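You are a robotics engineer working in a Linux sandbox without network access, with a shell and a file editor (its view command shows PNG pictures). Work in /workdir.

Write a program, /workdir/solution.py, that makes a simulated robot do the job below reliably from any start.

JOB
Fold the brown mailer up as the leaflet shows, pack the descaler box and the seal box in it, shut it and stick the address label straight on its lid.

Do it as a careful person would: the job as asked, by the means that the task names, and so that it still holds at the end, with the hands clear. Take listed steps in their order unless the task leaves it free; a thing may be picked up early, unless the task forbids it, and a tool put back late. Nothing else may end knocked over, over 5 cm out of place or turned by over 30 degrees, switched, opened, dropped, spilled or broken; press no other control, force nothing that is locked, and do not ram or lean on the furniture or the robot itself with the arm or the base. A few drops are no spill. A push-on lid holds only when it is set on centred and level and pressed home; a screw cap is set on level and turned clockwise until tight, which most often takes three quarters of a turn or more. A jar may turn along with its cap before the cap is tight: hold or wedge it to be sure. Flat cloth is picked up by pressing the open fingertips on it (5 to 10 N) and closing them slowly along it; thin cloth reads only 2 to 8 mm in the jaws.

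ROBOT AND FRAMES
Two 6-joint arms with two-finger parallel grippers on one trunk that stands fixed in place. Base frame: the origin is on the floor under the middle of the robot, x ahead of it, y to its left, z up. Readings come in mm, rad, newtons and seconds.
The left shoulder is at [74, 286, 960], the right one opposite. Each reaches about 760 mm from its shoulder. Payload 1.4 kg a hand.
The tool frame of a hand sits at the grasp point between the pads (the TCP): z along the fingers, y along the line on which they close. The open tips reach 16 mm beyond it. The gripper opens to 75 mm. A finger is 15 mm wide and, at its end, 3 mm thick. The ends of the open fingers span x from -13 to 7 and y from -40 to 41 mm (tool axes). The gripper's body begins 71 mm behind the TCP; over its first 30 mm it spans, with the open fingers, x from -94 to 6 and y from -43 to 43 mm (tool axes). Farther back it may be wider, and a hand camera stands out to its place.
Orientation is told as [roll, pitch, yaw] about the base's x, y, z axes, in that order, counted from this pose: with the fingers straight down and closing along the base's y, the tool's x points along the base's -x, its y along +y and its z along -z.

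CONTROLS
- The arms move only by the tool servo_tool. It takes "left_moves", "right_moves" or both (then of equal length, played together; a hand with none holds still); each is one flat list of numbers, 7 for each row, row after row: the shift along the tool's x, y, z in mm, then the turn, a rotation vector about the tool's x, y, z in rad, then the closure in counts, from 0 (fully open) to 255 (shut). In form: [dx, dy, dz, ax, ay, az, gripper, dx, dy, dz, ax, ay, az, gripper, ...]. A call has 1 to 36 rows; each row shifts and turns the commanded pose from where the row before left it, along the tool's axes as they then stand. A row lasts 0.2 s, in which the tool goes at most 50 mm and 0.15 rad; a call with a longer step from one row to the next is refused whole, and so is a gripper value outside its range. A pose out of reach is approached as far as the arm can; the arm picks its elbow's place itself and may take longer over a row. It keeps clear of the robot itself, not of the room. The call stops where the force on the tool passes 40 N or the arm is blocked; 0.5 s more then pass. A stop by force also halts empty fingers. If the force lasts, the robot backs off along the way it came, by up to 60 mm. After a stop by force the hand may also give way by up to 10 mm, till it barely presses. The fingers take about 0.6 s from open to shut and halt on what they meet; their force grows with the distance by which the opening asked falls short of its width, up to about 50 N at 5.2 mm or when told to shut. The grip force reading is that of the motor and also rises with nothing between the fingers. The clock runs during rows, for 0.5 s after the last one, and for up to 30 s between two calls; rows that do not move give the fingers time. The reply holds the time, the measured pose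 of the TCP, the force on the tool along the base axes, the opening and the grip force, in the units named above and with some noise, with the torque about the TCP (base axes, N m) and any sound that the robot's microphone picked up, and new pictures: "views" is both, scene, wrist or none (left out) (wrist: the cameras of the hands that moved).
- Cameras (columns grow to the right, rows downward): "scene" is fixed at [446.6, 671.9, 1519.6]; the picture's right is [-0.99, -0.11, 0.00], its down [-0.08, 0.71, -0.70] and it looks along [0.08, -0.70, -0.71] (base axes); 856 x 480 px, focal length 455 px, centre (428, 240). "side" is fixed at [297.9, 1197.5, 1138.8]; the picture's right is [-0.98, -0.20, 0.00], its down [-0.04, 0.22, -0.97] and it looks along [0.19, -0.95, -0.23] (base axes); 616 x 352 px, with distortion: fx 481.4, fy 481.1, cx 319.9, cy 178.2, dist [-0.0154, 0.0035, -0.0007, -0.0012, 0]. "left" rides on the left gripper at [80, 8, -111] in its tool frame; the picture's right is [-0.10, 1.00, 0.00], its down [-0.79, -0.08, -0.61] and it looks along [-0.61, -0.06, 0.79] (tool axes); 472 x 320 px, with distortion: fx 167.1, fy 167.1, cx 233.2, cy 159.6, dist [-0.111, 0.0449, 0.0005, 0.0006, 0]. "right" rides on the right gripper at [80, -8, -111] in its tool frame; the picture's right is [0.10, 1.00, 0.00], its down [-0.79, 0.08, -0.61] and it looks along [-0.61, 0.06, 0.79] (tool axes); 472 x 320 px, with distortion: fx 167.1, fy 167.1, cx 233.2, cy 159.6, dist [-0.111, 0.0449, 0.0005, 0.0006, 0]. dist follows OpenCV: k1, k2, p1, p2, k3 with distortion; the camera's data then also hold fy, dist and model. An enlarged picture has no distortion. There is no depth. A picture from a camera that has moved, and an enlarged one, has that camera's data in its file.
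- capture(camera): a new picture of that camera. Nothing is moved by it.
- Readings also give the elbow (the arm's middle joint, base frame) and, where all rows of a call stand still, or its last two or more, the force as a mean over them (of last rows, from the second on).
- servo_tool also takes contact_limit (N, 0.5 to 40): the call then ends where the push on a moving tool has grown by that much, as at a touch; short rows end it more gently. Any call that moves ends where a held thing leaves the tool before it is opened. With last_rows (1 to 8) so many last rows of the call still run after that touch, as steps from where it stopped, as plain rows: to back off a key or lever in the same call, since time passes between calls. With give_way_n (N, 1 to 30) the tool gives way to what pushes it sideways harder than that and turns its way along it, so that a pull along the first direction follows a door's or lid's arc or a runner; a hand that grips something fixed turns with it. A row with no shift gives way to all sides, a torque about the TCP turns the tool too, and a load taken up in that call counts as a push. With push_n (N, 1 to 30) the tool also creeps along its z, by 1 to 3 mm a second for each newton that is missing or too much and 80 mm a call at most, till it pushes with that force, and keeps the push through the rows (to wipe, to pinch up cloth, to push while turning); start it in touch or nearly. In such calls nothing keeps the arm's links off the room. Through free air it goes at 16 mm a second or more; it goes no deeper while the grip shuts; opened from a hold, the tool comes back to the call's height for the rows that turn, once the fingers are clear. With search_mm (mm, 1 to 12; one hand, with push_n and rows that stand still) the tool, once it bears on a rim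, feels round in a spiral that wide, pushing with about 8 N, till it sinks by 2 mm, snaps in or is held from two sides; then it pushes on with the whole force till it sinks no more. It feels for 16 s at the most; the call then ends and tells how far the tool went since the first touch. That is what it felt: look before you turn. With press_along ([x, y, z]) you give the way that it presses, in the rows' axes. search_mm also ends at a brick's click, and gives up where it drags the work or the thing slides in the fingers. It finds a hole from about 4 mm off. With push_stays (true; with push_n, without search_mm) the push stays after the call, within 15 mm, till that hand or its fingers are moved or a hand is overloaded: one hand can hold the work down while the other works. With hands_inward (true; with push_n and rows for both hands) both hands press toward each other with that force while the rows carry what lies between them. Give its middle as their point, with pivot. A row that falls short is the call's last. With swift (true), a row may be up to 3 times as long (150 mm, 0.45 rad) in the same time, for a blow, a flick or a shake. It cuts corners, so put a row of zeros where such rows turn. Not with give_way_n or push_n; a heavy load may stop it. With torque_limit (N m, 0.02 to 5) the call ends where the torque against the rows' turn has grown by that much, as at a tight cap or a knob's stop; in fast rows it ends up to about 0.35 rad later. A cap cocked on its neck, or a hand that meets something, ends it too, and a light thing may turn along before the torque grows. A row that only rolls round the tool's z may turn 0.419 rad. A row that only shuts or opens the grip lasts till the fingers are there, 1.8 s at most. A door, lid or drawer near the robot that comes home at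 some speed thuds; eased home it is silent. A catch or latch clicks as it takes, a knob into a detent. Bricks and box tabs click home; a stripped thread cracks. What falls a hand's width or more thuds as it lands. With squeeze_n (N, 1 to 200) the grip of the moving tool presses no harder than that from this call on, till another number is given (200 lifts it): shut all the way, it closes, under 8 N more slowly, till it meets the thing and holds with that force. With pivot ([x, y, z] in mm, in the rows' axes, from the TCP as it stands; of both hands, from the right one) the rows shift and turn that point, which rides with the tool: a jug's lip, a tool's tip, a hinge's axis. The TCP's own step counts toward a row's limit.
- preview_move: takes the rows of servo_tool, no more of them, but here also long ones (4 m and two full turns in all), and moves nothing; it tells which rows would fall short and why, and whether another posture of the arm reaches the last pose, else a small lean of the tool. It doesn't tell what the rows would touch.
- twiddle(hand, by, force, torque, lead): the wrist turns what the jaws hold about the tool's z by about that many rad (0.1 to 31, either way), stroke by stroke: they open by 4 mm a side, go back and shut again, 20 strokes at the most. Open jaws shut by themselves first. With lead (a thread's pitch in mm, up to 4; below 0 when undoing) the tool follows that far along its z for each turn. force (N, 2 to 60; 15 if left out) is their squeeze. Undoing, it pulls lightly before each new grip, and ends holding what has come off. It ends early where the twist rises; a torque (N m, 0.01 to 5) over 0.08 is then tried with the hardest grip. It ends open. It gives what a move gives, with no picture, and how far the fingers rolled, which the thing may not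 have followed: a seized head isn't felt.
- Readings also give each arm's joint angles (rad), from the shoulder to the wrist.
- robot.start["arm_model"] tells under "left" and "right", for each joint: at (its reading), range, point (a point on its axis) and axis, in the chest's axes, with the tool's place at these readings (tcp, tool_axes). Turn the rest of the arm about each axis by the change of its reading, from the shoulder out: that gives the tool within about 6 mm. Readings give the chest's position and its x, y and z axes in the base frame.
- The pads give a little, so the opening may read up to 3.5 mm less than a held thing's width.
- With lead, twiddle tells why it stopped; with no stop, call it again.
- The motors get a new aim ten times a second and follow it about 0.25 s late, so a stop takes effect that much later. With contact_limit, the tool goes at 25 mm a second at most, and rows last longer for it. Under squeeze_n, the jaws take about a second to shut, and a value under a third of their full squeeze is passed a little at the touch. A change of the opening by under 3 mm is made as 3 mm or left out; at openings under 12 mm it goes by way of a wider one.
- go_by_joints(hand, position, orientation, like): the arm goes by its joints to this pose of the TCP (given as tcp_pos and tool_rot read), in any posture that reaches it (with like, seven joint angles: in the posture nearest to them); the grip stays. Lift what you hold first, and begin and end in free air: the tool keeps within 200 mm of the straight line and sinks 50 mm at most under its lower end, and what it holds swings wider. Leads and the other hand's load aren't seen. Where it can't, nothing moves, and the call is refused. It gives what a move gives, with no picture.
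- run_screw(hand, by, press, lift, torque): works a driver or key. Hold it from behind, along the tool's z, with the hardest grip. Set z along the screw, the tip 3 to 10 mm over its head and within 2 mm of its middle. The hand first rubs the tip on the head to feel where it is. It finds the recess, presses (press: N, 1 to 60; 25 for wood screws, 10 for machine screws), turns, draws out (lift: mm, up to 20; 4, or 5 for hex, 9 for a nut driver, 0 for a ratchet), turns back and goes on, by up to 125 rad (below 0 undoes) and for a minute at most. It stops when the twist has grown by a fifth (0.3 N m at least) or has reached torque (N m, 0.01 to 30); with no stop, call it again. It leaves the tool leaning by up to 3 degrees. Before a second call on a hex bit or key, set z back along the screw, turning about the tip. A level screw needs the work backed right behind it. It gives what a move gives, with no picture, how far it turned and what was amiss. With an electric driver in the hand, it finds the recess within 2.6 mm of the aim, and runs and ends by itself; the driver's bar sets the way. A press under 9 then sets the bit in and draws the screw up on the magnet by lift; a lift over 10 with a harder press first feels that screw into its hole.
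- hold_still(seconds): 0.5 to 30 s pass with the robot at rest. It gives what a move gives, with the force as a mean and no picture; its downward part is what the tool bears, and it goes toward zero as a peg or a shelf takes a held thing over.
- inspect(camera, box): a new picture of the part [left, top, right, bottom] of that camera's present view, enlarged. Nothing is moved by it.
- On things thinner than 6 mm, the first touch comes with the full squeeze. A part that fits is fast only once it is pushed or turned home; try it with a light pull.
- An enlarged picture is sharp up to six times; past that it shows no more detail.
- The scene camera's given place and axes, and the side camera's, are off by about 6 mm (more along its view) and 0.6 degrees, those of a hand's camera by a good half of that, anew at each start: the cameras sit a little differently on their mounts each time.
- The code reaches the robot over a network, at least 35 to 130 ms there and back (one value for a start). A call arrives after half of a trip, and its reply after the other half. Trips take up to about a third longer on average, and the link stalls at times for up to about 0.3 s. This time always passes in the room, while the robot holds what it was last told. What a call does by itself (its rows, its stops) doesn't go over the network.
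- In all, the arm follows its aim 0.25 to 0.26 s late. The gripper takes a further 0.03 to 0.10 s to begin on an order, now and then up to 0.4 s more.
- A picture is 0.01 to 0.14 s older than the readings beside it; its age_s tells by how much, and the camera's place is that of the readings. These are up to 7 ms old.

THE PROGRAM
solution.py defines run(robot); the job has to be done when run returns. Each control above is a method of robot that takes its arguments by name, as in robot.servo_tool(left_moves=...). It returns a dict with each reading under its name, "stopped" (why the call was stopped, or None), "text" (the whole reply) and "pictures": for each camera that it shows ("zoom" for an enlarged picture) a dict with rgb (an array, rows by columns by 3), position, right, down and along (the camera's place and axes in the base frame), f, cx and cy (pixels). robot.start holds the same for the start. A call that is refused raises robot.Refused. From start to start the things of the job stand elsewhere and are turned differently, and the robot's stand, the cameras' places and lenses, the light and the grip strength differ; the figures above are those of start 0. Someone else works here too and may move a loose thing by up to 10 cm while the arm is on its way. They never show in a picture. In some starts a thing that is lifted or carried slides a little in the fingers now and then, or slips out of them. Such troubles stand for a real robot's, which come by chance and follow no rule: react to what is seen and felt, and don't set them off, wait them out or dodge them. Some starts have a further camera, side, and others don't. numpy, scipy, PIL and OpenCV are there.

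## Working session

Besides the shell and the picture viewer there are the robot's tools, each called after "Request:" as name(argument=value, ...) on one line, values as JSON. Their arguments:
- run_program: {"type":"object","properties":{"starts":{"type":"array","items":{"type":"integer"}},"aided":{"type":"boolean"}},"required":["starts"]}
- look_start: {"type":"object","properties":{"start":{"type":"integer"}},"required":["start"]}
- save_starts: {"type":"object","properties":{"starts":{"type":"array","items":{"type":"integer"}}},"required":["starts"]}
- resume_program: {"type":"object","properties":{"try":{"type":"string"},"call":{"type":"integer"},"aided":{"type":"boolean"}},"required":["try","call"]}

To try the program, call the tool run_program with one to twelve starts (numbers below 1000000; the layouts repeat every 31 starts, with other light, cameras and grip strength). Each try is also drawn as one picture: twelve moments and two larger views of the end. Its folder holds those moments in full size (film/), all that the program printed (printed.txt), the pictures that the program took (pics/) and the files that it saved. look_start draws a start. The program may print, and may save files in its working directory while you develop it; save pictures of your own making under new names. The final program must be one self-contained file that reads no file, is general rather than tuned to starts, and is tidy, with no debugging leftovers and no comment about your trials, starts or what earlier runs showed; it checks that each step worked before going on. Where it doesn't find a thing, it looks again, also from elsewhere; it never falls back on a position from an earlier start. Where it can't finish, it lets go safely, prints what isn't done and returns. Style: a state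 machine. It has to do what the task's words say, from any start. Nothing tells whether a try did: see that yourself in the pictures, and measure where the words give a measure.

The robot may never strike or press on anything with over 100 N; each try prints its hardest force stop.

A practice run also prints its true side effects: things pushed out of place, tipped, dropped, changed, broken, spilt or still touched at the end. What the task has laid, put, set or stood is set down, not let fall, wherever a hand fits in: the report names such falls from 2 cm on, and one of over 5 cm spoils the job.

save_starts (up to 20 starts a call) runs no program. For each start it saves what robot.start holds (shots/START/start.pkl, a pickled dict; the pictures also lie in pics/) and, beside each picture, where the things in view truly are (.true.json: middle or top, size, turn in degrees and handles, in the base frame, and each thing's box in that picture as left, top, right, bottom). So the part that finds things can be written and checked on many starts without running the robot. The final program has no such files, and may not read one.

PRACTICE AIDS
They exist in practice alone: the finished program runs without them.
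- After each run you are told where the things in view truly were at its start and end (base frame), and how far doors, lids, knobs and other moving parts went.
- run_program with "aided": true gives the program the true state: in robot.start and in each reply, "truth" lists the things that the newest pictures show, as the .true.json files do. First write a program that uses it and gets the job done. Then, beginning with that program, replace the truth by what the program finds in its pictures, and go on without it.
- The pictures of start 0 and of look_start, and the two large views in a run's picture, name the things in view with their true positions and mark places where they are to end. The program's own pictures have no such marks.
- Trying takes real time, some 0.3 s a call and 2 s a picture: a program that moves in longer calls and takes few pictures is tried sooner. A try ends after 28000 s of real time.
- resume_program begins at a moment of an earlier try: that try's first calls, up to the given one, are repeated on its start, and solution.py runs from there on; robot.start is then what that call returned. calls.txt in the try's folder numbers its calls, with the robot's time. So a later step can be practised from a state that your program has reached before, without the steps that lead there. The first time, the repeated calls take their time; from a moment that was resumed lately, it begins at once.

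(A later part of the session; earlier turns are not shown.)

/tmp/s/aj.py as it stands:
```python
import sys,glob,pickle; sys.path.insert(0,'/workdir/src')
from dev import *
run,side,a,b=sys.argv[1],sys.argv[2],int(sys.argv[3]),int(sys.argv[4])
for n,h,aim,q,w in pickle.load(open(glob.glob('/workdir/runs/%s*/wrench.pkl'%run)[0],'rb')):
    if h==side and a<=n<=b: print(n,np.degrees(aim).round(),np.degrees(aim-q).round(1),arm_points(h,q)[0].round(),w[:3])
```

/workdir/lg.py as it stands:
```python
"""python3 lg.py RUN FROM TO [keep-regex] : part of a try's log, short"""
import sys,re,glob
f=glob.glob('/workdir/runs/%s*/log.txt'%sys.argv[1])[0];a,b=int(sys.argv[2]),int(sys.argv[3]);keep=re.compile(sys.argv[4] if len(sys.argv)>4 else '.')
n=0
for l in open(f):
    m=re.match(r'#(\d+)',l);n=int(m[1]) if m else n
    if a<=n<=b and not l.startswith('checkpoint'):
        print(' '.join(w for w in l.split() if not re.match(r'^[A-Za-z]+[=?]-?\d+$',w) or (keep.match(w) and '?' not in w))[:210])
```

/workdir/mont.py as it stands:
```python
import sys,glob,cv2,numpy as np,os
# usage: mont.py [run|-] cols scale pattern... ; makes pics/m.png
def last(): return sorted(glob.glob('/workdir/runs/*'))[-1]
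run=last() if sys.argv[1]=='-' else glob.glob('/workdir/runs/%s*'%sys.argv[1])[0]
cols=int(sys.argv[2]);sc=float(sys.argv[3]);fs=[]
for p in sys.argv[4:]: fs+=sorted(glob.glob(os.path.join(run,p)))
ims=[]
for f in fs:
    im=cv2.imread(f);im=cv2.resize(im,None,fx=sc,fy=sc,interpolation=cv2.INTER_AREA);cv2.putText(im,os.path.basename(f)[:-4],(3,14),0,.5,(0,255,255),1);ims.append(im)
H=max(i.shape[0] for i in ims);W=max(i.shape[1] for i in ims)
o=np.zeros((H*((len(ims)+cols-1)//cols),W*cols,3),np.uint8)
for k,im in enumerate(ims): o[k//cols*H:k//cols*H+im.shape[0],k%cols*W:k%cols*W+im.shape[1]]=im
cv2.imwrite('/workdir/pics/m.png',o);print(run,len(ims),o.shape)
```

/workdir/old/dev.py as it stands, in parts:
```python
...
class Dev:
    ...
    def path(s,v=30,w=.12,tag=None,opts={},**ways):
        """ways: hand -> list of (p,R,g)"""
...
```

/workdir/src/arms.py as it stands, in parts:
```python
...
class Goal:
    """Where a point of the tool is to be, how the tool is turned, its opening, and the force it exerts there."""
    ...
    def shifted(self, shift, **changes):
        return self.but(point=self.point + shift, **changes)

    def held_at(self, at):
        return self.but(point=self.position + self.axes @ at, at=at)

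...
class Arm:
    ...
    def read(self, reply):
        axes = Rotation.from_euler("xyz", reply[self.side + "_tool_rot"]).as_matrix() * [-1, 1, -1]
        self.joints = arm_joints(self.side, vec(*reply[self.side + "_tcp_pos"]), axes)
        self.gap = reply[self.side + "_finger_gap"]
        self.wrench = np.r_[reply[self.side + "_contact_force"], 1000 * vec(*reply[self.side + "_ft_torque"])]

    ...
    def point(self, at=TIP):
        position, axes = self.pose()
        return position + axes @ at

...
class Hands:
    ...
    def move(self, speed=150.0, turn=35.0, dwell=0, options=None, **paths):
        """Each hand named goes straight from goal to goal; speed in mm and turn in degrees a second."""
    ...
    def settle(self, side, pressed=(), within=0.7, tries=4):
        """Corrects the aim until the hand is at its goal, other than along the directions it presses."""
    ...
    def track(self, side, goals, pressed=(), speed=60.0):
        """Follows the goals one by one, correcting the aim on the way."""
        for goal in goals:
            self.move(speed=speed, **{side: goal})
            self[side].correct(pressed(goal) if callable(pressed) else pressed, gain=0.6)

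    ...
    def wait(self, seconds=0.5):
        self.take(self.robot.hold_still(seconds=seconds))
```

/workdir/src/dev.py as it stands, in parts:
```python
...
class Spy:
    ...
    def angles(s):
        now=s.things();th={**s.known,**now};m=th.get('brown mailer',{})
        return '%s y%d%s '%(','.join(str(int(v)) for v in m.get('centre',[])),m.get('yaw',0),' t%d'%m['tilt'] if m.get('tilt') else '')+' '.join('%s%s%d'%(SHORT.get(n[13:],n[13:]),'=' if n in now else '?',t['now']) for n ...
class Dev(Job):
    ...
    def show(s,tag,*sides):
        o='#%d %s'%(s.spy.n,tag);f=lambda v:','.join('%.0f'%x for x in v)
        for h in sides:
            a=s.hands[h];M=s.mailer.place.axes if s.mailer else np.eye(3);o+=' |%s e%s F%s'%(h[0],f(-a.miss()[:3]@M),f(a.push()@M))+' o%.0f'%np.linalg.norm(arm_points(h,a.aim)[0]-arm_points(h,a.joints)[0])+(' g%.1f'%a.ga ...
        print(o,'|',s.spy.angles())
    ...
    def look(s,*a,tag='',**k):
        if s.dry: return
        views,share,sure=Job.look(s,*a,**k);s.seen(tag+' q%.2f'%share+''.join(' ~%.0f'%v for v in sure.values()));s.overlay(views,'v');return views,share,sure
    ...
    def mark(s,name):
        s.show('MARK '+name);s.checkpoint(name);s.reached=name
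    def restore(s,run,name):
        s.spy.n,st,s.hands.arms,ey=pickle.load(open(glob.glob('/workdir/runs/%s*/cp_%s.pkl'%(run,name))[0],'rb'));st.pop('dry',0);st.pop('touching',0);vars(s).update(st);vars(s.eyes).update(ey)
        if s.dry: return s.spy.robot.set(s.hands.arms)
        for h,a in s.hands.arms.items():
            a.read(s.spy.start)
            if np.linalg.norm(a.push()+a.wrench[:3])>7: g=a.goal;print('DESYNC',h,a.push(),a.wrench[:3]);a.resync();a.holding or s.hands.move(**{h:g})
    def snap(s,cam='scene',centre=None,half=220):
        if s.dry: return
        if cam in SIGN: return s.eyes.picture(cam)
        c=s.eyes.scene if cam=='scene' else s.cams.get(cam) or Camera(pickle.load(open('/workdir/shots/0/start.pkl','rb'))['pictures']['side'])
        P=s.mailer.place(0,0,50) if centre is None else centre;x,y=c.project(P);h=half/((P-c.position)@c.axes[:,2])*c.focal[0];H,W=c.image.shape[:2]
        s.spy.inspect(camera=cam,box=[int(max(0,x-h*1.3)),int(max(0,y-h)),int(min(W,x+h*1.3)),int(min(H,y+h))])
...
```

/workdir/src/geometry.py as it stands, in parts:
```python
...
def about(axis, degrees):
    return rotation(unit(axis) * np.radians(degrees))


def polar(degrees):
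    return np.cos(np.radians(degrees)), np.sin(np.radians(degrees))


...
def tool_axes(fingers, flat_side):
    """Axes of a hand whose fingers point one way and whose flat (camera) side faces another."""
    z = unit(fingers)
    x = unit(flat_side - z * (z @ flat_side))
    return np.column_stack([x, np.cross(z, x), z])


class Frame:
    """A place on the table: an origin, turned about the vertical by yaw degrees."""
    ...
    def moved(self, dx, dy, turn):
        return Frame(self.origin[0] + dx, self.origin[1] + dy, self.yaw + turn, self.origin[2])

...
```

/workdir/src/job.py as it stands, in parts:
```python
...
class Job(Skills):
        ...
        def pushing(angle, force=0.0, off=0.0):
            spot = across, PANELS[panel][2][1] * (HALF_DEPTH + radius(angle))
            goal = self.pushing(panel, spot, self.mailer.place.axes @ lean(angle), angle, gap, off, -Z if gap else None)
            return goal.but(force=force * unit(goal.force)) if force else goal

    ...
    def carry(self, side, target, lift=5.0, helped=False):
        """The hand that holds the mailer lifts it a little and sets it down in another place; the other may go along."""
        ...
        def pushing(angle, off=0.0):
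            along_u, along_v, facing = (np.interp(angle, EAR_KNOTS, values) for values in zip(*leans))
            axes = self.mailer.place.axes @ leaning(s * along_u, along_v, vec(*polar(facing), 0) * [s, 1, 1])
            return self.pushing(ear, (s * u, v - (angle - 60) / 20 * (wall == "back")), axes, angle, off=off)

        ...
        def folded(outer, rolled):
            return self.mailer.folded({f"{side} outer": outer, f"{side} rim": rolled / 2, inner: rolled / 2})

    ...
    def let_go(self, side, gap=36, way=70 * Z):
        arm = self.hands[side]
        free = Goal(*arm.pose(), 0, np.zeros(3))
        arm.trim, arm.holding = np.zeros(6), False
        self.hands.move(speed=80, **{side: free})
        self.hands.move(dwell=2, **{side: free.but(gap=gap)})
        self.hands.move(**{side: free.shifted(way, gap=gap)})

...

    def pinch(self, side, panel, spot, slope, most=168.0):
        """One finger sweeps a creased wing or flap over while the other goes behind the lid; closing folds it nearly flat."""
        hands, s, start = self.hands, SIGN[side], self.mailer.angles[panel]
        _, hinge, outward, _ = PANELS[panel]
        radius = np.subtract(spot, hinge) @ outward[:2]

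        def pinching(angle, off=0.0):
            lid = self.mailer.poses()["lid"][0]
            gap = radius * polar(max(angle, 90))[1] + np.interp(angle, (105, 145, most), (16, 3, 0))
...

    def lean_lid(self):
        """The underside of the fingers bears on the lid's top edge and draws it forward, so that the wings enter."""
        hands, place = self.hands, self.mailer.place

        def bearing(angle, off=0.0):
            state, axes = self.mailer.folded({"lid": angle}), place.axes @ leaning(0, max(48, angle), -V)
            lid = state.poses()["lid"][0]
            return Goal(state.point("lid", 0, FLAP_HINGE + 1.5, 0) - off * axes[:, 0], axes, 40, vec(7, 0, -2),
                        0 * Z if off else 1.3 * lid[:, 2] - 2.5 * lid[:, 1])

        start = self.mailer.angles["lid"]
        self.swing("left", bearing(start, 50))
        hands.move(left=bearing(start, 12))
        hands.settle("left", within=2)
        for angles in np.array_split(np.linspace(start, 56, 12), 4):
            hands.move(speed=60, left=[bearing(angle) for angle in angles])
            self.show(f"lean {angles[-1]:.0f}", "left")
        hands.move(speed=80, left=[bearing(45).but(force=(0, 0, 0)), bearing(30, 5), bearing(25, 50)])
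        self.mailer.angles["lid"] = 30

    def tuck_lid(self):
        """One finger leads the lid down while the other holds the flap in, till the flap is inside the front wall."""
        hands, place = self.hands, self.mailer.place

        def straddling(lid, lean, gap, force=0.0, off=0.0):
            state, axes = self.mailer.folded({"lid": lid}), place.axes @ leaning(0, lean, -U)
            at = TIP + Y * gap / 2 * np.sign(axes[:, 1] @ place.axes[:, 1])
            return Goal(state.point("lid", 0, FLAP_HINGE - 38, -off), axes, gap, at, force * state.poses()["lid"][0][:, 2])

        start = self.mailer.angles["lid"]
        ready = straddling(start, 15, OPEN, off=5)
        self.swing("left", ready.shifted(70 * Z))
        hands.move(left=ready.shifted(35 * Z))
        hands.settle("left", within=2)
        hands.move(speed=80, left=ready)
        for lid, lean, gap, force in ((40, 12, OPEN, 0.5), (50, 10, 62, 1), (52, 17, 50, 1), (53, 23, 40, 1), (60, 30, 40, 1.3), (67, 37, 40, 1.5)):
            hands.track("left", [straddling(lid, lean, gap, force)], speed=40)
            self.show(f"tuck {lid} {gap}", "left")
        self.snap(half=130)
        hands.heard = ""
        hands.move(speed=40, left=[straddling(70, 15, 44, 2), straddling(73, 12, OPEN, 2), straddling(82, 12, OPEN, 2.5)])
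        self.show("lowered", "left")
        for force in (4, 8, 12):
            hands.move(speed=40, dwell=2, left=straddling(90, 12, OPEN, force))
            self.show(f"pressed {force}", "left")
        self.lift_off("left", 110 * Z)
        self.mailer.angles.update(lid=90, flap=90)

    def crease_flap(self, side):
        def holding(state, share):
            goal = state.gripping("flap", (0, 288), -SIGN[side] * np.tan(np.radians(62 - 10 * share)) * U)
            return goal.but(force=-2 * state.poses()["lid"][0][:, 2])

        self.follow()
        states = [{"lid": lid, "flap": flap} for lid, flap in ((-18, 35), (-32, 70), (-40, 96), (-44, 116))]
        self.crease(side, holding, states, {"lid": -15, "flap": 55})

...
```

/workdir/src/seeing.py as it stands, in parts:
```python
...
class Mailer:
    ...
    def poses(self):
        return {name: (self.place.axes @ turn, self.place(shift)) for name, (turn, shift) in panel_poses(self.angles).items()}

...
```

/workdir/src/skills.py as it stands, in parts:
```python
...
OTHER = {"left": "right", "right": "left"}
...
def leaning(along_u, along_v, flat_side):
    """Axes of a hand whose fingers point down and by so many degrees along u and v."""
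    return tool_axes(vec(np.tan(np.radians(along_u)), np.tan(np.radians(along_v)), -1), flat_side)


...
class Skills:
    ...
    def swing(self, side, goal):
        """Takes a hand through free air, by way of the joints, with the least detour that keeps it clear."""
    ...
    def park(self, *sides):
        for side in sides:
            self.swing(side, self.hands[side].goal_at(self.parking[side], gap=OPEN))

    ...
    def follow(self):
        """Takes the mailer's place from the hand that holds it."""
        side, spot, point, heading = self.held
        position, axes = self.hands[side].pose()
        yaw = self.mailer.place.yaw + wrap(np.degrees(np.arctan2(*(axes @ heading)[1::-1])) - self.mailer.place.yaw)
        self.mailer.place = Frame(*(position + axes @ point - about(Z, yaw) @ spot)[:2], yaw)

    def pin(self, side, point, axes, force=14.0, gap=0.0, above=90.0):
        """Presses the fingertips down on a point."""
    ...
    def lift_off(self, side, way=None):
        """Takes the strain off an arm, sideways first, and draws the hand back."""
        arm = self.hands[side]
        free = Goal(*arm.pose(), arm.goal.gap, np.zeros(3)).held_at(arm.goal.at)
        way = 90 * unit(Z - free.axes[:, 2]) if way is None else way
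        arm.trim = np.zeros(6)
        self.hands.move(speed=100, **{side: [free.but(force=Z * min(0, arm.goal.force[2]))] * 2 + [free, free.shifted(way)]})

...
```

```bash
cd /workdir && grep checkpoint runs/077_start0/log.txt; python3 - <<'E'
s=open('src/job.py').read()
a=s.index('    def tuck_lid(self):');b=s.index('    def crease_flap')
s=s[:a]+'''    def tuck_lid(self):
        """One finger folds the flap in while the other leads the lid down, till the flap is inside the front wall."""
        hands, place = self.hands, self.mailer.place

        def straddling(lid, flap, lean, slack=0.0, force=0.0, off=0.0):
            state, axes = self.mailer.folded({"lid": lid, "flap": flap}), place.axes @ leaning(0, lean, -U)
            backward = np.sign(axes[:, 1] @ place.axes[:, 1])
            spot, inward = state.point("flap", 0, FLAP_HINGE + 42, -off), state.poses()["lid"][0][:, 2]
            gap = min(OPEN, slack + backward * (state.point("lid", 0, FLAP_HINGE, 0) - spot) @ inward / (axes[:, 1] @ inward))
            return Goal(spot, axes, gap, TIP - backward * gap / 2 * Y, -force * Z)

        def pressing(lid, lean, gap, force):
            state, axes = self.mailer.folded({"lid": lid}), place.axes @ leaning(0, lean, -U)
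            return Goal(state.point("lid", 0, FLAP_HINGE - 38, 0), axes, gap, TIP + Y * gap / 2 * np.sign(axes[:, 1] @ place.axes[:, 1]), -force * Z)

        lid, flap = self.mailer.angles["lid"], self.mailer.angles["flap"]
        ready = straddling(lid, flap, 8, OPEN, off=8)
        self.swing("left", ready.shifted(40 * Z))
        hands.move(left=ready)
        hands.settle("left", within=2)
        for state in ((lid + 9, flap + 10, 4, OPEN, 0.7), (42, 76, 0, 8, 1.4), (46, 90, 3, 0, 1.8), (48, 105, 10, 0, 1.8), (50, 118, 18, 0, 1.8),
                      (58, 118, 26, 0, 1.8), (66, 116, 33, 0, 1.8)):
            hands.track("left", [straddling(*state)], speed=40)
            self.show(f"tuck {state[:2]}", "left")
        self.snap(half=130)
        hands.heard = ""
        for state in ((69, 15, 46, 2), (72, 10, OPEN, 2), (82, 10, OPEN, 2.5), (90, 10, OPEN, 3), (90, 10, OPEN, 6), (90, 10, OPEN, 10)):
            hands.move(speed=40, dwell=1, left=pressing(*state))
            self.show(f"pressed {state}", "left")
        self.lift_off("left", 110 * Z)
        self.mailer.angles.update(lid=90, flap=90)

'''+s[b:]
open('src/job.py','w').write(s)
E
cat > solution.py <<'E'
import sys; sys.path.insert(0,'/workdir/src')
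from dev import *
@quietly
def run(d):
    d.restore('077_start0','L1');H=d.hands;d.touching=tuple(PANELS)
    d.tuck_lid();d.show('off');d.park('left');H.wait(3);d.look({'lid':25},15);d.snap(half=150);d.mark('L2')
E
ALL=1 python3 mock.py 0
```

```text
checkpoint W7 call 602
checkpoint L1 call 615mock done []
```

Request:
resume_program(try="077_start0", call=615, aided=true)

```text
start 0: the program ran to its end; ended at 939 s after 22 calls; force stops 0; side effects: none; picture: runs/078_start0/film.png
truly, at the start (base frame, mm): brown mailer middle [424.0, 115.0, 741.0], turned -84.0 degrees; descaler box middle [561.0, -416.0, 762.0], turned -17.0 degrees; brown mailer inside top [428.0, 115.0, 743.0], turned -84.0 degrees; seal box middle [586.0, -335.0, 761.0], turned -17.0 degrees; address label middle [616.0, -241.0, 827.0], turned -17.0 degrees; brown mailer right front ear middle [345.0, -16.0, 741.0], turned to -0.0 degrees (shut 90.0, open 0.0); brown mailer front wall middle [332.0, 106.0, 741.0], turned to 0.0 degrees (shut 90.0, open 0.0); brown mailer right outer wall middle [437.0, -15.0, 741.0], turned to 0.0 degrees (shut 90.0, open 0.0); brown mailer right wall top middle [440.0, -49.0, 741.0], turned to 0.0 degrees (shut 90.0, open 0.0); brown mailer left front ear middle [321.0, 228.0, 741.0], turned to -0.0 degrees (shut 90.0, open 0.0); brown mailer right inner wall middle [443.0, -84.0, 741.0], turned to 0.0 degrees (shut 90.0, open 0.0); brown mailer left outer wall middle [412.0, 244.0, 741.0], turned to 0.0 degrees (shut 90.0, open 0.0); brown mailer right back ear middle [527.0, 2.0, 741.0], turned to 0.0 degrees (shut 90.0, open 0.0); brown mailer back wall middle [517.0, 124.0, 741.0], turned to -0.0 degrees (shut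 90.0, open 0.0); brown mailer left wall top middle [408.0, 279.0, 741.0], turned to 0.0 degrees (shut 90.0, open 0.0); brown mailer left inner wall middle [405.0, 313.0, 741.0], turned to 0.0 degrees (shut 90.0, open 0.0)
truly, at the end (base frame, mm): brown mailer middle [383.0, 155.0, 741.0], turned -94.0 degrees; descaler box middle [561.0, -416.0, 762.0], turned -17.0 degrees; seal box middle [586.0, -335.0, 761.0], turned -17.0 degrees; address label middle [616.0, -241.0, 827.0], turned -17.0 degrees; brown mailer left lid wing middle [385.0, 242.0, 823.0], turned to 91.8 degrees (shut 90.0, open 0.0); brown mailer left wall top middle [388.0, 250.0, 805.0], turned to 80.8 degrees (shut 90.0, open 0.0); brown mailer tuck flap middle [320.0, 159.0, 872.0], turned to 46.5 degrees (shut 90.0, open 0.0)
truly, parts that move: brown mailer right front ear turns from 90 (shut) to 0 (open) degrees: -0 at the start, -0 to -0 on the way, -0 at the end; brown mailer front wall turns from 90 (shut) to 0 (open) degrees: 0 at the start, 0 to 90.8 on the way, 90.5 at the end; brown mailer right outer wall turns from 90 (shut) to 0 (open) degrees: 0 at the start, 0 to 89.7 on the way, 89.7 at the end; brown mailer right wall top turns from 90 (shut) to 0 (open) degrees: 0 at the start, 0 to 79.7 on the way, 79.7 at the end; brown mailer left front ear turns from 90 (shut) to 0 (open) degrees: -0 at the start, -0 to -0 on the way, -0 at the end; brown mailer right inner wall turns from 90 (shut) to 0 (open) degrees: 0 at the start, 0 to 99.5 on the way, 99.5 at the end; brown mailer left outer wall turns from 90 (shut) to 0 (open) degrees: 0 at the start, 0 to 89.6 on the way, 89.6 at the end; brown mailer right back ear turns from 90 (shut) to 0 (open) degrees: 0 at the start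, 0 to 0 on the way, 0 at the end
reached L2
```

```bash
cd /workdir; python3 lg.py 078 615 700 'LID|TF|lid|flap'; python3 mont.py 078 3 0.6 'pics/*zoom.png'
```

```text
#619 tuck (np.float64(33.03080663730525), np.float64(64.01148183228203)) |l e0,-1,0 F-0,1,-2 o5 | 369,157,741 y-92 LID=29 TF=64
#620 tuck (42, 76) |l e-0,-1,-2 F-0,1,-2 o5 | 373,157,741 y-92 LID=40 TF=72
#621 tuck (46, 90) |l e1,-5,0 F-0,1,-4 o8 | 375,158,741 y-92 LID=46 TF=77
#622 tuck (48, 105) |l e-2,-3,-2 F-0,2,-2 o6 | 385,157,741 y-93 LID=53 TF=80
#623 tuck (50, 118) |l e1,-2,-1 F-0,2,-3 o5 g43.1 | 394,156,741 y-93 LID=57 TF=81
#624 tuck (58, 118) |l e1,-1,-0 F-0,2,-2 o3 | 396,156,741 y-93 LID=63 TF=78
#625 tuck (66, 116) |l e1,-1,1 F-1,3,-4 o3 | 398,156,741 y-93 LID=68 TF=76
#627 pressed (69, 15, 46, 2) |l e0,3,3 F-1,2,-4 o4 | 398,156,741 y-93 LID=69 TF=55
#628 pressed (72, 10, 75.0, 2) |l e2,9,4 F-0,1,-3 o8 | 394,155,741 y-94 LID=68 TF=55
#629 pressed (82, 10, 75.0, 2.5) |l e2,9,6 F-1,1,-4 o10 | 394,155,741 y-94 LID=76 TF=55
#630 pressed (90, 10, 75.0, 3) |l e2,9,5 F-1,1,-4 o11 | 394,155,742 y-94 LID=84 TF=55
#631 pressed (90, 10, 75.0, 6) |l e3,7,1 F-1,1,-5 o18 | 393,155,741 y-94 LID=86 TF=49
#632 pressed (90, 10, 75.0, 10) |l e2,7,1 F-0,0,-9 o31 | 393,155,741 y-94 LID=86 TF=45
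#633 off | 383,155,741 y-94 LID=51 TF=46
seen q0.66 ~1 [381.8 153.2] -95.1 lid=55 flap=90
#637 MARK L2 | 383,155,741 y-94 TF=46
/workdir/runs/078_start0 4 (576, 1542, 3)
```

View /workdir/pics/m.png

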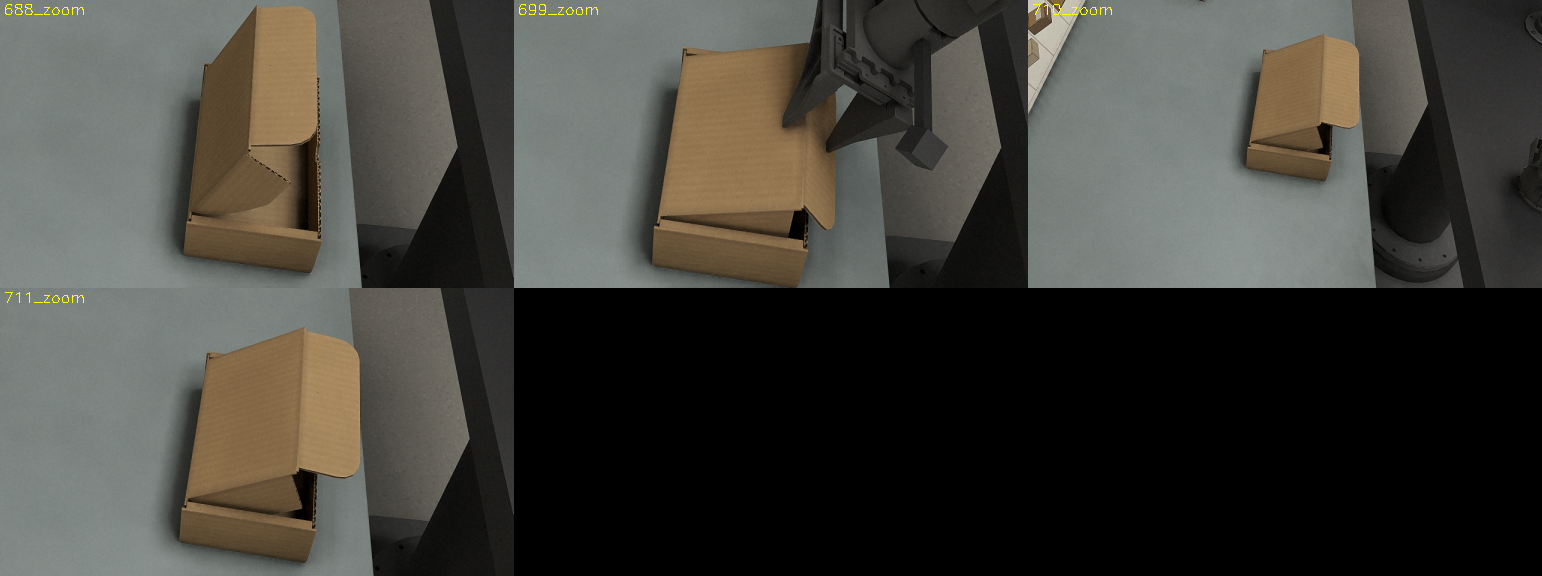

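```bash
cd /workdir && python3 - <<'E'
s=open('src/job.py').read()
a=s.index('    def tuck_lid(self):');b=s.index('    def crease_flap')
s=s[:a]+'''    def tuck_lid(self):
        """With the left hand behind the box, one right finger folds the flap in while the other leads the lid down."""
        hands, place = self.hands, self.mailer.place
        self.pin("left", place(5, HALF_DEPTH + 7, 0), place.axes @ leaning(25, -21, -U), force=9)
        self.show("backstop", "left")
        self.mailer.place = place = place.moved(*2 * place.axes[:2, 1], 0)

        def straddling(lid, flap, lean, slack=0.0, back=0.0, down=0.0, off=0.0):
            state, axes = self.mailer.folded({"lid": lid, "flap": flap}), place.axes @ about(U, lean) @ leaning(-30, 0, U)
            backward = np.sign(axes[:, 1] @ place.axes[:, 1])
            spot, inward = state.point("flap", 10, FLAP_HINGE + 42, -off), state.poses()["lid"][0][:, 2]
            gap = min(OPEN, slack + backward * (state.point("lid", 0, FLAP_HINGE, 0) - spot) @ inward / (axes[:, 1] @ inward))
            return Goal(spot, axes, gap, TIP - backward * gap / 2 * Y - 7 * X, place.axes @ vec(0, back, -down))

        def pressing(lid, lean, gap, force):
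            state, axes = self.mailer.folded({"lid": lid}), place.axes @ about(U, lean) @ leaning(-30, 0, U)
            at = TIP + Y * gap / 2 * np.sign(axes[:, 1] @ place.axes[:, 1]) - 7 * X
            return Goal(state.point("lid", 10, FLAP_HINGE - 38, 0), axes, gap, at, -force * Z)

        lid, flap = self.mailer.angles["lid"], self.mailer.angles["flap"]
        ready = straddling(lid, flap, 12, OPEN, off=8)
        self.swing("right", ready.shifted(-40 * ready.axes[:, 2]))
        hands.move(right=ready)
        hands.settle("right", within=2)
        for state in ((lid + 9, flap + 12, 8, OPEN, 0, 1), (41, 82, 8, 12, 1.2, 2), (44, 98, 10, 5, 2.2, 2.2), (48, 116, 16, 2, 2.8, 2.2),
                      (57, 118, 25, 2, 2.8, 2), (66, 116, 33, 2, 2.8, 2)):
            hands.track("right", [straddling(*state)], speed=40)
            self.show(f"tuck {state[0]:.0f} {state[1]:.0f}", "right", "left")
        self.snap(half=130)
        hands.heard = ""
        for state in ((69, 15, 46, 2), (72, 10, OPEN, 2), (82, 10, OPEN, 2.5), (90, 10, OPEN, 3), (90, 10, OPEN, 6), (90, 10, OPEN, 10)):
            hands.move(speed=40, dwell=1, right=pressing(*state))
            self.show(f"pressed {state}", "right")
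        self.lift_off("right", 110 * Z)
        self.lift_off("left")
        self.mailer.angles.update(lid=90, flap=90)

'''+s[b:]
open('src/job.py','w').write(s)
E
cat > solution.py <<'E'
import sys; sys.path.insert(0,'/workdir/src')
from dev import *
@quietly
def run(d):
    d.restore('077_start0','L1');H=d.hands
    d.tuck_lid();d.show('off');d.park('left','right');H.wait(3);d.look({'lid':25},15);d.snap(half=150);d.mark('L2')
E
ALL=1 python3 mock.py 0
```

```text
MOCK swing 59 {'left reach': (np.float64(-0.04), '[-13.  60.  48.  90.  62.  81.]')}
MOCK pin 89 {'left reach': (np.float64(0.03), '[-13.  60.  52.  86.  62.  80.]')}
MOCK pin 91 {'left table': -1}
MOCK swing 59 {'arms': 6}
MOCK tuck_lid 488 {'arms(aim)': -10, 'arms': -17}
MOCK tuck_lid 492 {'arms(aim)': -30, 'arms': -31}
MOCK tuck_lid 492 {'arms(aim)': -25, 'arms': -24}
MOCK tuck_lid 492 {'arms(aim)': -3, 'arms': 2, 'right flap': -9}
MOCK tuck_lid 492 {'arms': 17, 'right flap': -11}
MOCK tuck_lid 492 {'right flap': -14}
MOCK tuck_lid 492 {'right flap': -16}
MOCK tuck_lid 497 {'right flap': -15}
MOCK tuck_lid 497 {'right flap': -15}
MOCK tuck_lid 497 {'right flap': -14}
MOCK tuck_lid 497 {'right flap': -14}
MOCK tuck_lid 497 {'right flap': -14}
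MOCK tuck_lid 497 {'right flap': -14}
MOCK lift_off 108 {'right flap': -15, 'arms(aim)': -16, 'arms': -14}
MOCK lift_off 108 {'arms(aim)': -16, 'arms': -14, 'left back': -3, 'left lid': 0, 'left reach': (np.float64(-0.05), '[-13.  60.  47.  91.  62.  81.]')}
MOCK swing 59 {'left reach': (np.float64(0.02), '[-9. 58. 50. 87. 63. 77.]')}
mock done []
```

```bash
cd /workdir && python3 - <<'E'
s=open('src/job.py').read()
a=s.index('    def pinch(self');b=s.index('    def lean_lid')
s=s[:a]+'''    def pinch(self, side, panel, spot, slope, give=0.0, most=168.0):
        """One finger sweeps a creased wing or flap over while the other goes behind the lid; closing folds it nearly flat.
        The lid is allowed to give way by so many degrees."""
        hands, s, start, upright = self.hands, SIGN[side], self.mailer.angles[panel], self.mailer.angles["lid"]
        _, hinge, outward, _ = PANELS[panel]
        radius = np.subtract(spot, hinge) @ outward[:2]

        def pinching(angle, off=0.0):
            self.mailer.angles["lid"] = upright + give * np.interp(angle - start, (0, 14, 28), (0, 0.65, 1))
            lid = self.mailer.poses()["lid"][0]
            gap = radius * polar(max(angle, 90))[1] + np.interp(angle, (105, 145, most), (16, 3, 0))
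            goal = self.pushing(panel, spot, lid @ tool_axes(-s * U - slope * V, s * U), angle, gap, off, lid[:, 2])
            return goal.but(force=np.interp(angle, (start, 110, 125, most), (0, 1.2, 1.2, 0.4)) * np.linalg.norm(goal.force) * lid @ -outward)

        self.follow()
        ready = pinching(start, 14)
        self.swing(side, ready.shifted(-70 * ready.axes[:, 2]))
        hands.move(**{side: ready.shifted(-30 * ready.axes[:, 2])})
        hands.settle(side, within=2)
        hands.move(speed=80, **{side: [ready, pinching(start)]})
        for angle in (start + 14, start + 28, 98, 112, 126, 140, 154):
            self.follow()
            hands.track(side, [pinching(angle)])
            self.show(f"sweep {angle:.0f}", side, OTHER[side])
        self.follow()
        hands.move(dwell=3, **{side: pinching(most)})
        self.show(f"pinched {hands[side].gap}", side, OTHER[side])
        hands[side].trim = np.zeros(6)
        clear = pinching(most).held_at(np.zeros(3)).shifted(26 * self.mailer.poses()["lid"][0][:, 2], gap=OPEN, force=(0, 0, 0))
        hands.move(speed=80, **{side: [pinching(145), pinching(125), clear]})
        hands.move(**{side: clear.shifted(-110 * tool_axes(clear.axes[:, 2] * [1, 1, give == 0], Z)[:, 2])})
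        self.mailer.angles.update({panel: 0.54 * most, "lid": upright})

    def pinch_wing(self, side):
        self.pinch(side, f"{side} wing", (SIGN[side] * (WING_HINGE + 42), 207), 0.58)

    def pinch_flap(self, side):
        self.pinch(side, "flap", (SIGN[side] * 22, FLAP_HINGE + 42), 0.6, give=16)

'''+s[b:]
a=s.index('    def tuck_lid(self):');b=s.index('    def crease_flap')
s=s[:a]+'''    def tuck_lid(self):
        """One finger holds the flap in while the other leads the lid down, till the flap is inside the front wall."""
        hands, place = self.hands, self.mailer.place

        def straddling(lid, flap, lean, slack=0.0, force=0.0, off=0.0):
            state, axes = self.mailer.folded({"lid": lid, "flap": flap}), place.axes @ leaning(0, lean, -U)
            backward = np.sign(axes[:, 1] @ place.axes[:, 1])
            spot, inward = state.point("flap", 0, FLAP_HINGE + 40, -off), state.poses()["lid"][0][:, 2]
            gap = min(OPEN, slack + backward * (state.point("lid", 0, FLAP_HINGE, 0) - spot) @ inward / (axes[:, 1] @ inward))
            return Goal(spot, axes, gap, TIP - backward * gap / 2 * Y, -force * Z)

        def pressing(lid, lean, gap, force):
            state, axes = self.mailer.folded({"lid": lid}), place.axes @ leaning(0, lean, -U)
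            return Goal(state.point("lid", 0, FLAP_HINGE - 38, 0), axes, gap, TIP + Y * gap / 2 * np.sign(axes[:, 1] @ place.axes[:, 1]), -force * Z)

        lid, flap = self.mailer.angles["lid"], self.mailer.angles["flap"]
        ready = straddling(lid, flap, 8, OPEN, off=8)
        self.swing("left", ready.shifted(40 * Z))
        hands.move(left=ready)
        hands.settle("left", within=2)
        for state in ((38, flap, 3, OPEN, 0.7), (44, flap + 4, 4, 4, 1.2), (48, 106, 10, 0, 1.6), (50, 118, 18, 0, 1.8),
                      (58, 118, 26, 0, 1.8), (66, 116, 33, 0, 1.8)):
            hands.track("left", [straddling(*state)], speed=40)
            self.show(f"tuck {state[0]:.0f} {state[1]:.0f}", "left")
        self.snap(half=130)
        hands.heard = ""
        for state in ((69, 15, 46, 2), (72, 10, OPEN, 2), (82, 10, OPEN, 2.5), (90, 10, OPEN, 3), (90, 10, OPEN, 6), (90, 10, OPEN, 10)):
            hands.move(speed=40, dwell=1, left=pressing(*state))
            self.show(f"pressed {state}", "left")
        self.lift_off("left", 110 * Z)
        self.mailer.angles.update(lid=90, flap=90)

'''+s[b:]
open('src/job.py','w').write(s)
E
cat > solution.py <<'E'
import sys; sys.path.insert(0,'/workdir/src')
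from dev import *
@quietly
def run(d):
    d.restore('076_start0','W6');H=d.hands;d.touching=tuple(PANELS)
    d.carry('left',Frame(385,160,-90));d.look({'lid':8,'flap':10},8)
    d.pinch_flap('right');d.park('right');d.let_go('left',way=d.mailer.place.axes@vec(-50,0,60));d.held=None;d.look({'lid':10,'flap':15},8);d.snap(half=150);d.mark('W7')
    if d.mailer.angles['flap']<75: return
    d.lean_lid();d.park('left');d.look({'lid':15,'flap':10},15);d.snap(half=150);d.mark('L1')
    d.tuck_lid();d.show('off');d.park('left');H.wait(3);d.look({'lid':25},15);d.snap(half=150);d.mark('L2')
E
ALL=1 python3 mock.py 0
```

```text
mock done []
```

Request:
resume_program(try="076_start0", call=575, aided=true)

```text
start 0: the program ran to its end; ended at 881 s after 28 calls; force stops 0; side effects: none; picture: runs/079_start0/film.png
truly, at the start (base frame, mm): brown mailer middle [424.0, 115.0, 741.0], turned -84.0 degrees; descaler box middle [561.0, -416.0, 762.0], turned -17.0 degrees; brown mailer inside top [428.0, 115.0, 743.0], turned -84.0 degrees; seal box middle [586.0, -335.0, 761.0], turned -17.0 degrees; address label middle [616.0, -241.0, 827.0], turned -17.0 degrees; brown mailer right front ear middle [345.0, -16.0, 741.0], turned to -0.0 degrees (shut 90.0, open 0.0); brown mailer front wall middle [332.0, 106.0, 741.0], turned to 0.0 degrees (shut 90.0, open 0.0); brown mailer right outer wall middle [437.0, -15.0, 741.0], turned to 0.0 degrees (shut 90.0, open 0.0); brown mailer right wall top middle [440.0, -49.0, 741.0], turned to 0.0 degrees (shut 90.0, open 0.0); brown mailer left front ear middle [321.0, 228.0, 741.0], turned to -0.0 degrees (shut 90.0, open 0.0); brown mailer right inner wall middle [443.0, -84.0, 741.0], turned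 to 0.0 degrees (shut 90.0, open 0.0); brown mailer left outer wall middle [412.0, 244.0, 741.0], turned to 0.0 degrees (shut 90.0, open 0.0); brown mailer right back ear middle [527.0, 2.0, 741.0], turned to 0.0 degrees (shut 90.0, open 0.0); brown mailer back wall middle [517.0, 124.0, 741.0], turned to -0.0 degrees (shut 90.0, open 0.0); brown mailer left wall top middle [408.0, 279.0, 741.0], turned to 0.0 degrees (shut 90.0, open 0.0); brown mailer left inner wall middle [405.0, 313.0, 741.0], turned to 0.0 degrees (shut 90.0, open 0.0)
truly, at the end (base frame, mm): brown mailer middle [373.0, 156.0, 741.0], turned -94.0 degrees; descaler box middle [561.0, -416.0, 762.0], turned -17.0 degrees; seal box middle [586.0, -335.0, 761.0], turned -17.0 degrees; address label middle [616.0, -241.0, 827.0], turned -17.0 degrees; brown mailer left wall top middle [379.0, 251.0, 805.0], turned to 80.8 degrees (shut 90.0, open 0.0); brown mailer left outer wall middle [380.0, 254.0, 773.0], turned to 89.6 degrees (shut 90.0, open 0.0); brown mailer left lid wing middle [413.0, 243.0, 864.0], turned to 83.3 degrees (shut 90.0, open 0.0); brown mailer front wall middle [312.0, 160.0, 773.0], turned to 90.1 degrees (shut 90.0, open 0.0); brown mailer lid middle [430.0, 152.0, 864.0], turned to 2.3 degrees (shut 90.0, open 0.0); brown mailer tuck flap middle [403.0, 154.0, 939.0], turned to 55.3 degrees (shut 90.0, open 0.0); brown mailer back wall middle [434.0, 151.0, 773.0], turned to 90.8 degrees (shut 90.0, open 0.0); brown mailer right wall top middle [366.0, 61.0, 805.0], turned to 79.6 degrees (shut 90.0, open 0.0); brown mailer right front ear middle [332.0, 63.0, 772.0], turned to 89.6 degrees (shut 90.0, open 0.0); brown mailer right inner wall middle [366.0, 65.0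, 775.0], turned to 99.6 degrees (shut 90.0, open 0.0); brown mailer right lid wing middle [401.0, 67.0, 864.0], turned to 91.0 degrees (shut 90.0, open 0.0); brown mailer right outer wall middle [366.0, 57.0, 773.0], turned to 89.7 degrees (shut 90.0, open 0.0)
truly, parts that move: brown mailer right front ear turns from 90 (shut) to 0 (open) degrees: -0 at the start, -0 to 89.6 on the way, 89.6 at the end; brown mailer front wall turns from 90 (shut) to 0 (open) degrees: 0 at the start, 0 to 90.8 on the way, 90.1 at the end; brown mailer right outer wall turns from 90 (shut) to 0 (open) degrees: 0 at the start, 0 to 89.7 on the way, 89.7 at the end; brown mailer right wall top turns from 90 (shut) to 0 (open) degrees: 0 at the start, 0 to 79.7 on the way, 79.6 at the end; brown mailer left front ear turns from 90 (shut) to 0 (open) degrees: -0 at the start, -0 to -0 on the way, -0 at the end; brown mailer right inner wall turns from 90 (shut) to 0 (open) degrees: 0 at the start, 0 to 99.6 on the way, 99.6 at the end; brown mailer left outer wall turns from 90 (shut) to 0 (open) degrees: 0 at the start, 0 to 89.6 on the way, 89.6 at the end; brown mailer right back ear turns from 90 (shut) to 0 (open) degrees: 0 at the start, 0 to 0 on the way, 0 at the end
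reached W7
```

```bash
cd /workdir && python3 lg.py 079 575 700 'LID|TF|lid|flap|lw' | sed 's/|l e[^|]*|/|/'; python3 /tmp/s/aj.py 079 right 583 598; ls runs/079_start0/film
```

```text
#579 set down | 381,163,742 y-92 lw=92 LID=-9
seen q0.89 ~0 ~1 [382.4 159.5] -91.8 lid=-7 flap=53 lw=91
#587 sweep 67 |r e-1,5,-1 F2,0,0 o6 | 381,162,742 y-92 lw=92 LID=3 TF=60
#588 sweep 81 |r e0,4,-6 F3,-0,-0 o10 | 381,162,742 y-92 lw=92 LID=19 TF=63
#589 sweep 98 |r e-2,6,6 F3,-0,-2 o28 | 381,162,741 y-92 lw=92 LID=20 TF=63
#590 sweep 112 |r e-3,7,13 F2,-1,-4 o46 | 381,162,741 y-92 lw=92 LID=20 TF=56
#591 sweep 126 |r e-3,3,21 F-1,0,-7 o60 | 381,162,741 y-92 lw=92 LID=20 TF=56
#592 sweep 140 |r e-4,7,12 F0,-1,-6 o58 | 381,163,741 y-92 lw=90 LID=20 TF=55
#593 sweep 154 |r e-4,4,11 F0,-1,-5 o56 | 382,163,741 y-92 lw=90 LID=21 TF=55
#594 pinched 8.4 |r e-3,0,5 F0,-1,-4 o49 | 382,163,741 y-92 lw=90 LID=21 TF=55
seen q0.84 ~0 ~2 [372.2 152.6] -94.6 lid=7 flap=49 lw=91
#603 MARK W7 | 373,156,741 y-94 lw=83 LID=2 TF=55
583 [ 33.  47.  50.  40. 140. -30.] [-0.3  0.8 -2.5  1.5  0.1 -0.3] [472. 108. 993.] [-0.4 -0.8  0.3]
584 [ 33.  48.  48.  41. 140. -30.] [-0.5  0.6 -2.2  1.9  0.  -0.4] [476. 108. 999.] [ 0.1 -0.7 -0.5]
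585 [ 32.  48.  48.  42. 140. -30.] [-0.5  0.6 -1.9  1.6  0.2 -0.6] [476. 106. 999.] [-1.8 -0.6 -0.7]
586 [ 36.  48.  54.  33. 138. -26.] [-0.  -0.9 -0.3  0.5  0.  -0.2] [469. 130. 969.] [-1.8 -1.4 -0.1]
587 [ 40.  35.  79.  16. 130. -29.] [-0.3 -0.4  0.6  0.9 -0.3 -0.5] [433. 133. 967.] [2.1 1.9 2.4]
588 [ 42.  30.  91.   7. 125. -31.] [-0.3 -0.4  0.4  2.3 -0.4 -0.9] [414. 132. 951.] [2.8 0.8 1.5]
589 [ 42.  31.  93.   5. 125. -31.] [-0.3  0.5  1.   4.  -0.9 -0.7] [416. 134. 949.] [-0.5 -0.8  3.3]
590 [ 42.  32.  95.   4. 125. -31.] [-0.2  1.6  1.5  5.5 -1.1 -0.9] [417. 134. 945.] [-0.6 -1.2  5.8]
591 [ 42.  34.  96.   3. 125. -31.] [ 0.   2.8  2.   5.2 -2.1 -1.1] [413. 134. 943.] [-0.5 -2.5  8. ]
592 [ 42.  35.  97.   2. 125. -31.] [-0.   2.5  2.   5.7 -0.8 -0.9] [418. 135. 927.] [3.5 0.3 7. ]
593 [ 42.  36.  97.   1. 126. -31.] [-0.1  2.7  1.3  6.1 -0.3 -0.8] [418. 135. 920.] [ 1.3 -1.6  6.4]
594 [ 42.  37.  96.   1. 127. -31.] [-0.1  2.1  1.6  5.  -0.2 -0.7] [420. 134. 910.] [ 0.4 -0.4  5.9]
595 [ 44.  32. 101.  -8. 125. -29.] [2.3 0.3 2.2 4.  3.7 1.5] [437. 130. 932.] [ 7.8 -1.1  2.8]
596 [ 33.  18. 121.  -8. 134. -38.] [-0.2 -0.7 -0.2  1.4  0.2 -0.4] [386.  26. 899.] [-1.6 -0.5  0. ]
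597 [-46.  -0.  95.  77.  90.   0.] [-0.4  0.3 -1.4  0.8  0.1  0. ] [ 241. -484. 1015.] [-0.6  0.5 -0.2]
598 [-46.  -0.  95.  77.  90.   0.] [-0.4  0.3 -1.5  0.8  0.1  0. ] [ 241. -484. 1015.] [-0.6  0.4 -1.3]
00_841s.png
01_841s.png
02_841s.png
03_841s.png
04_841s.png
05_841s.png
06_881s.png
07_881s.png
08_881s.png
09_881s.png
10_881s.png
11_881s.png
```

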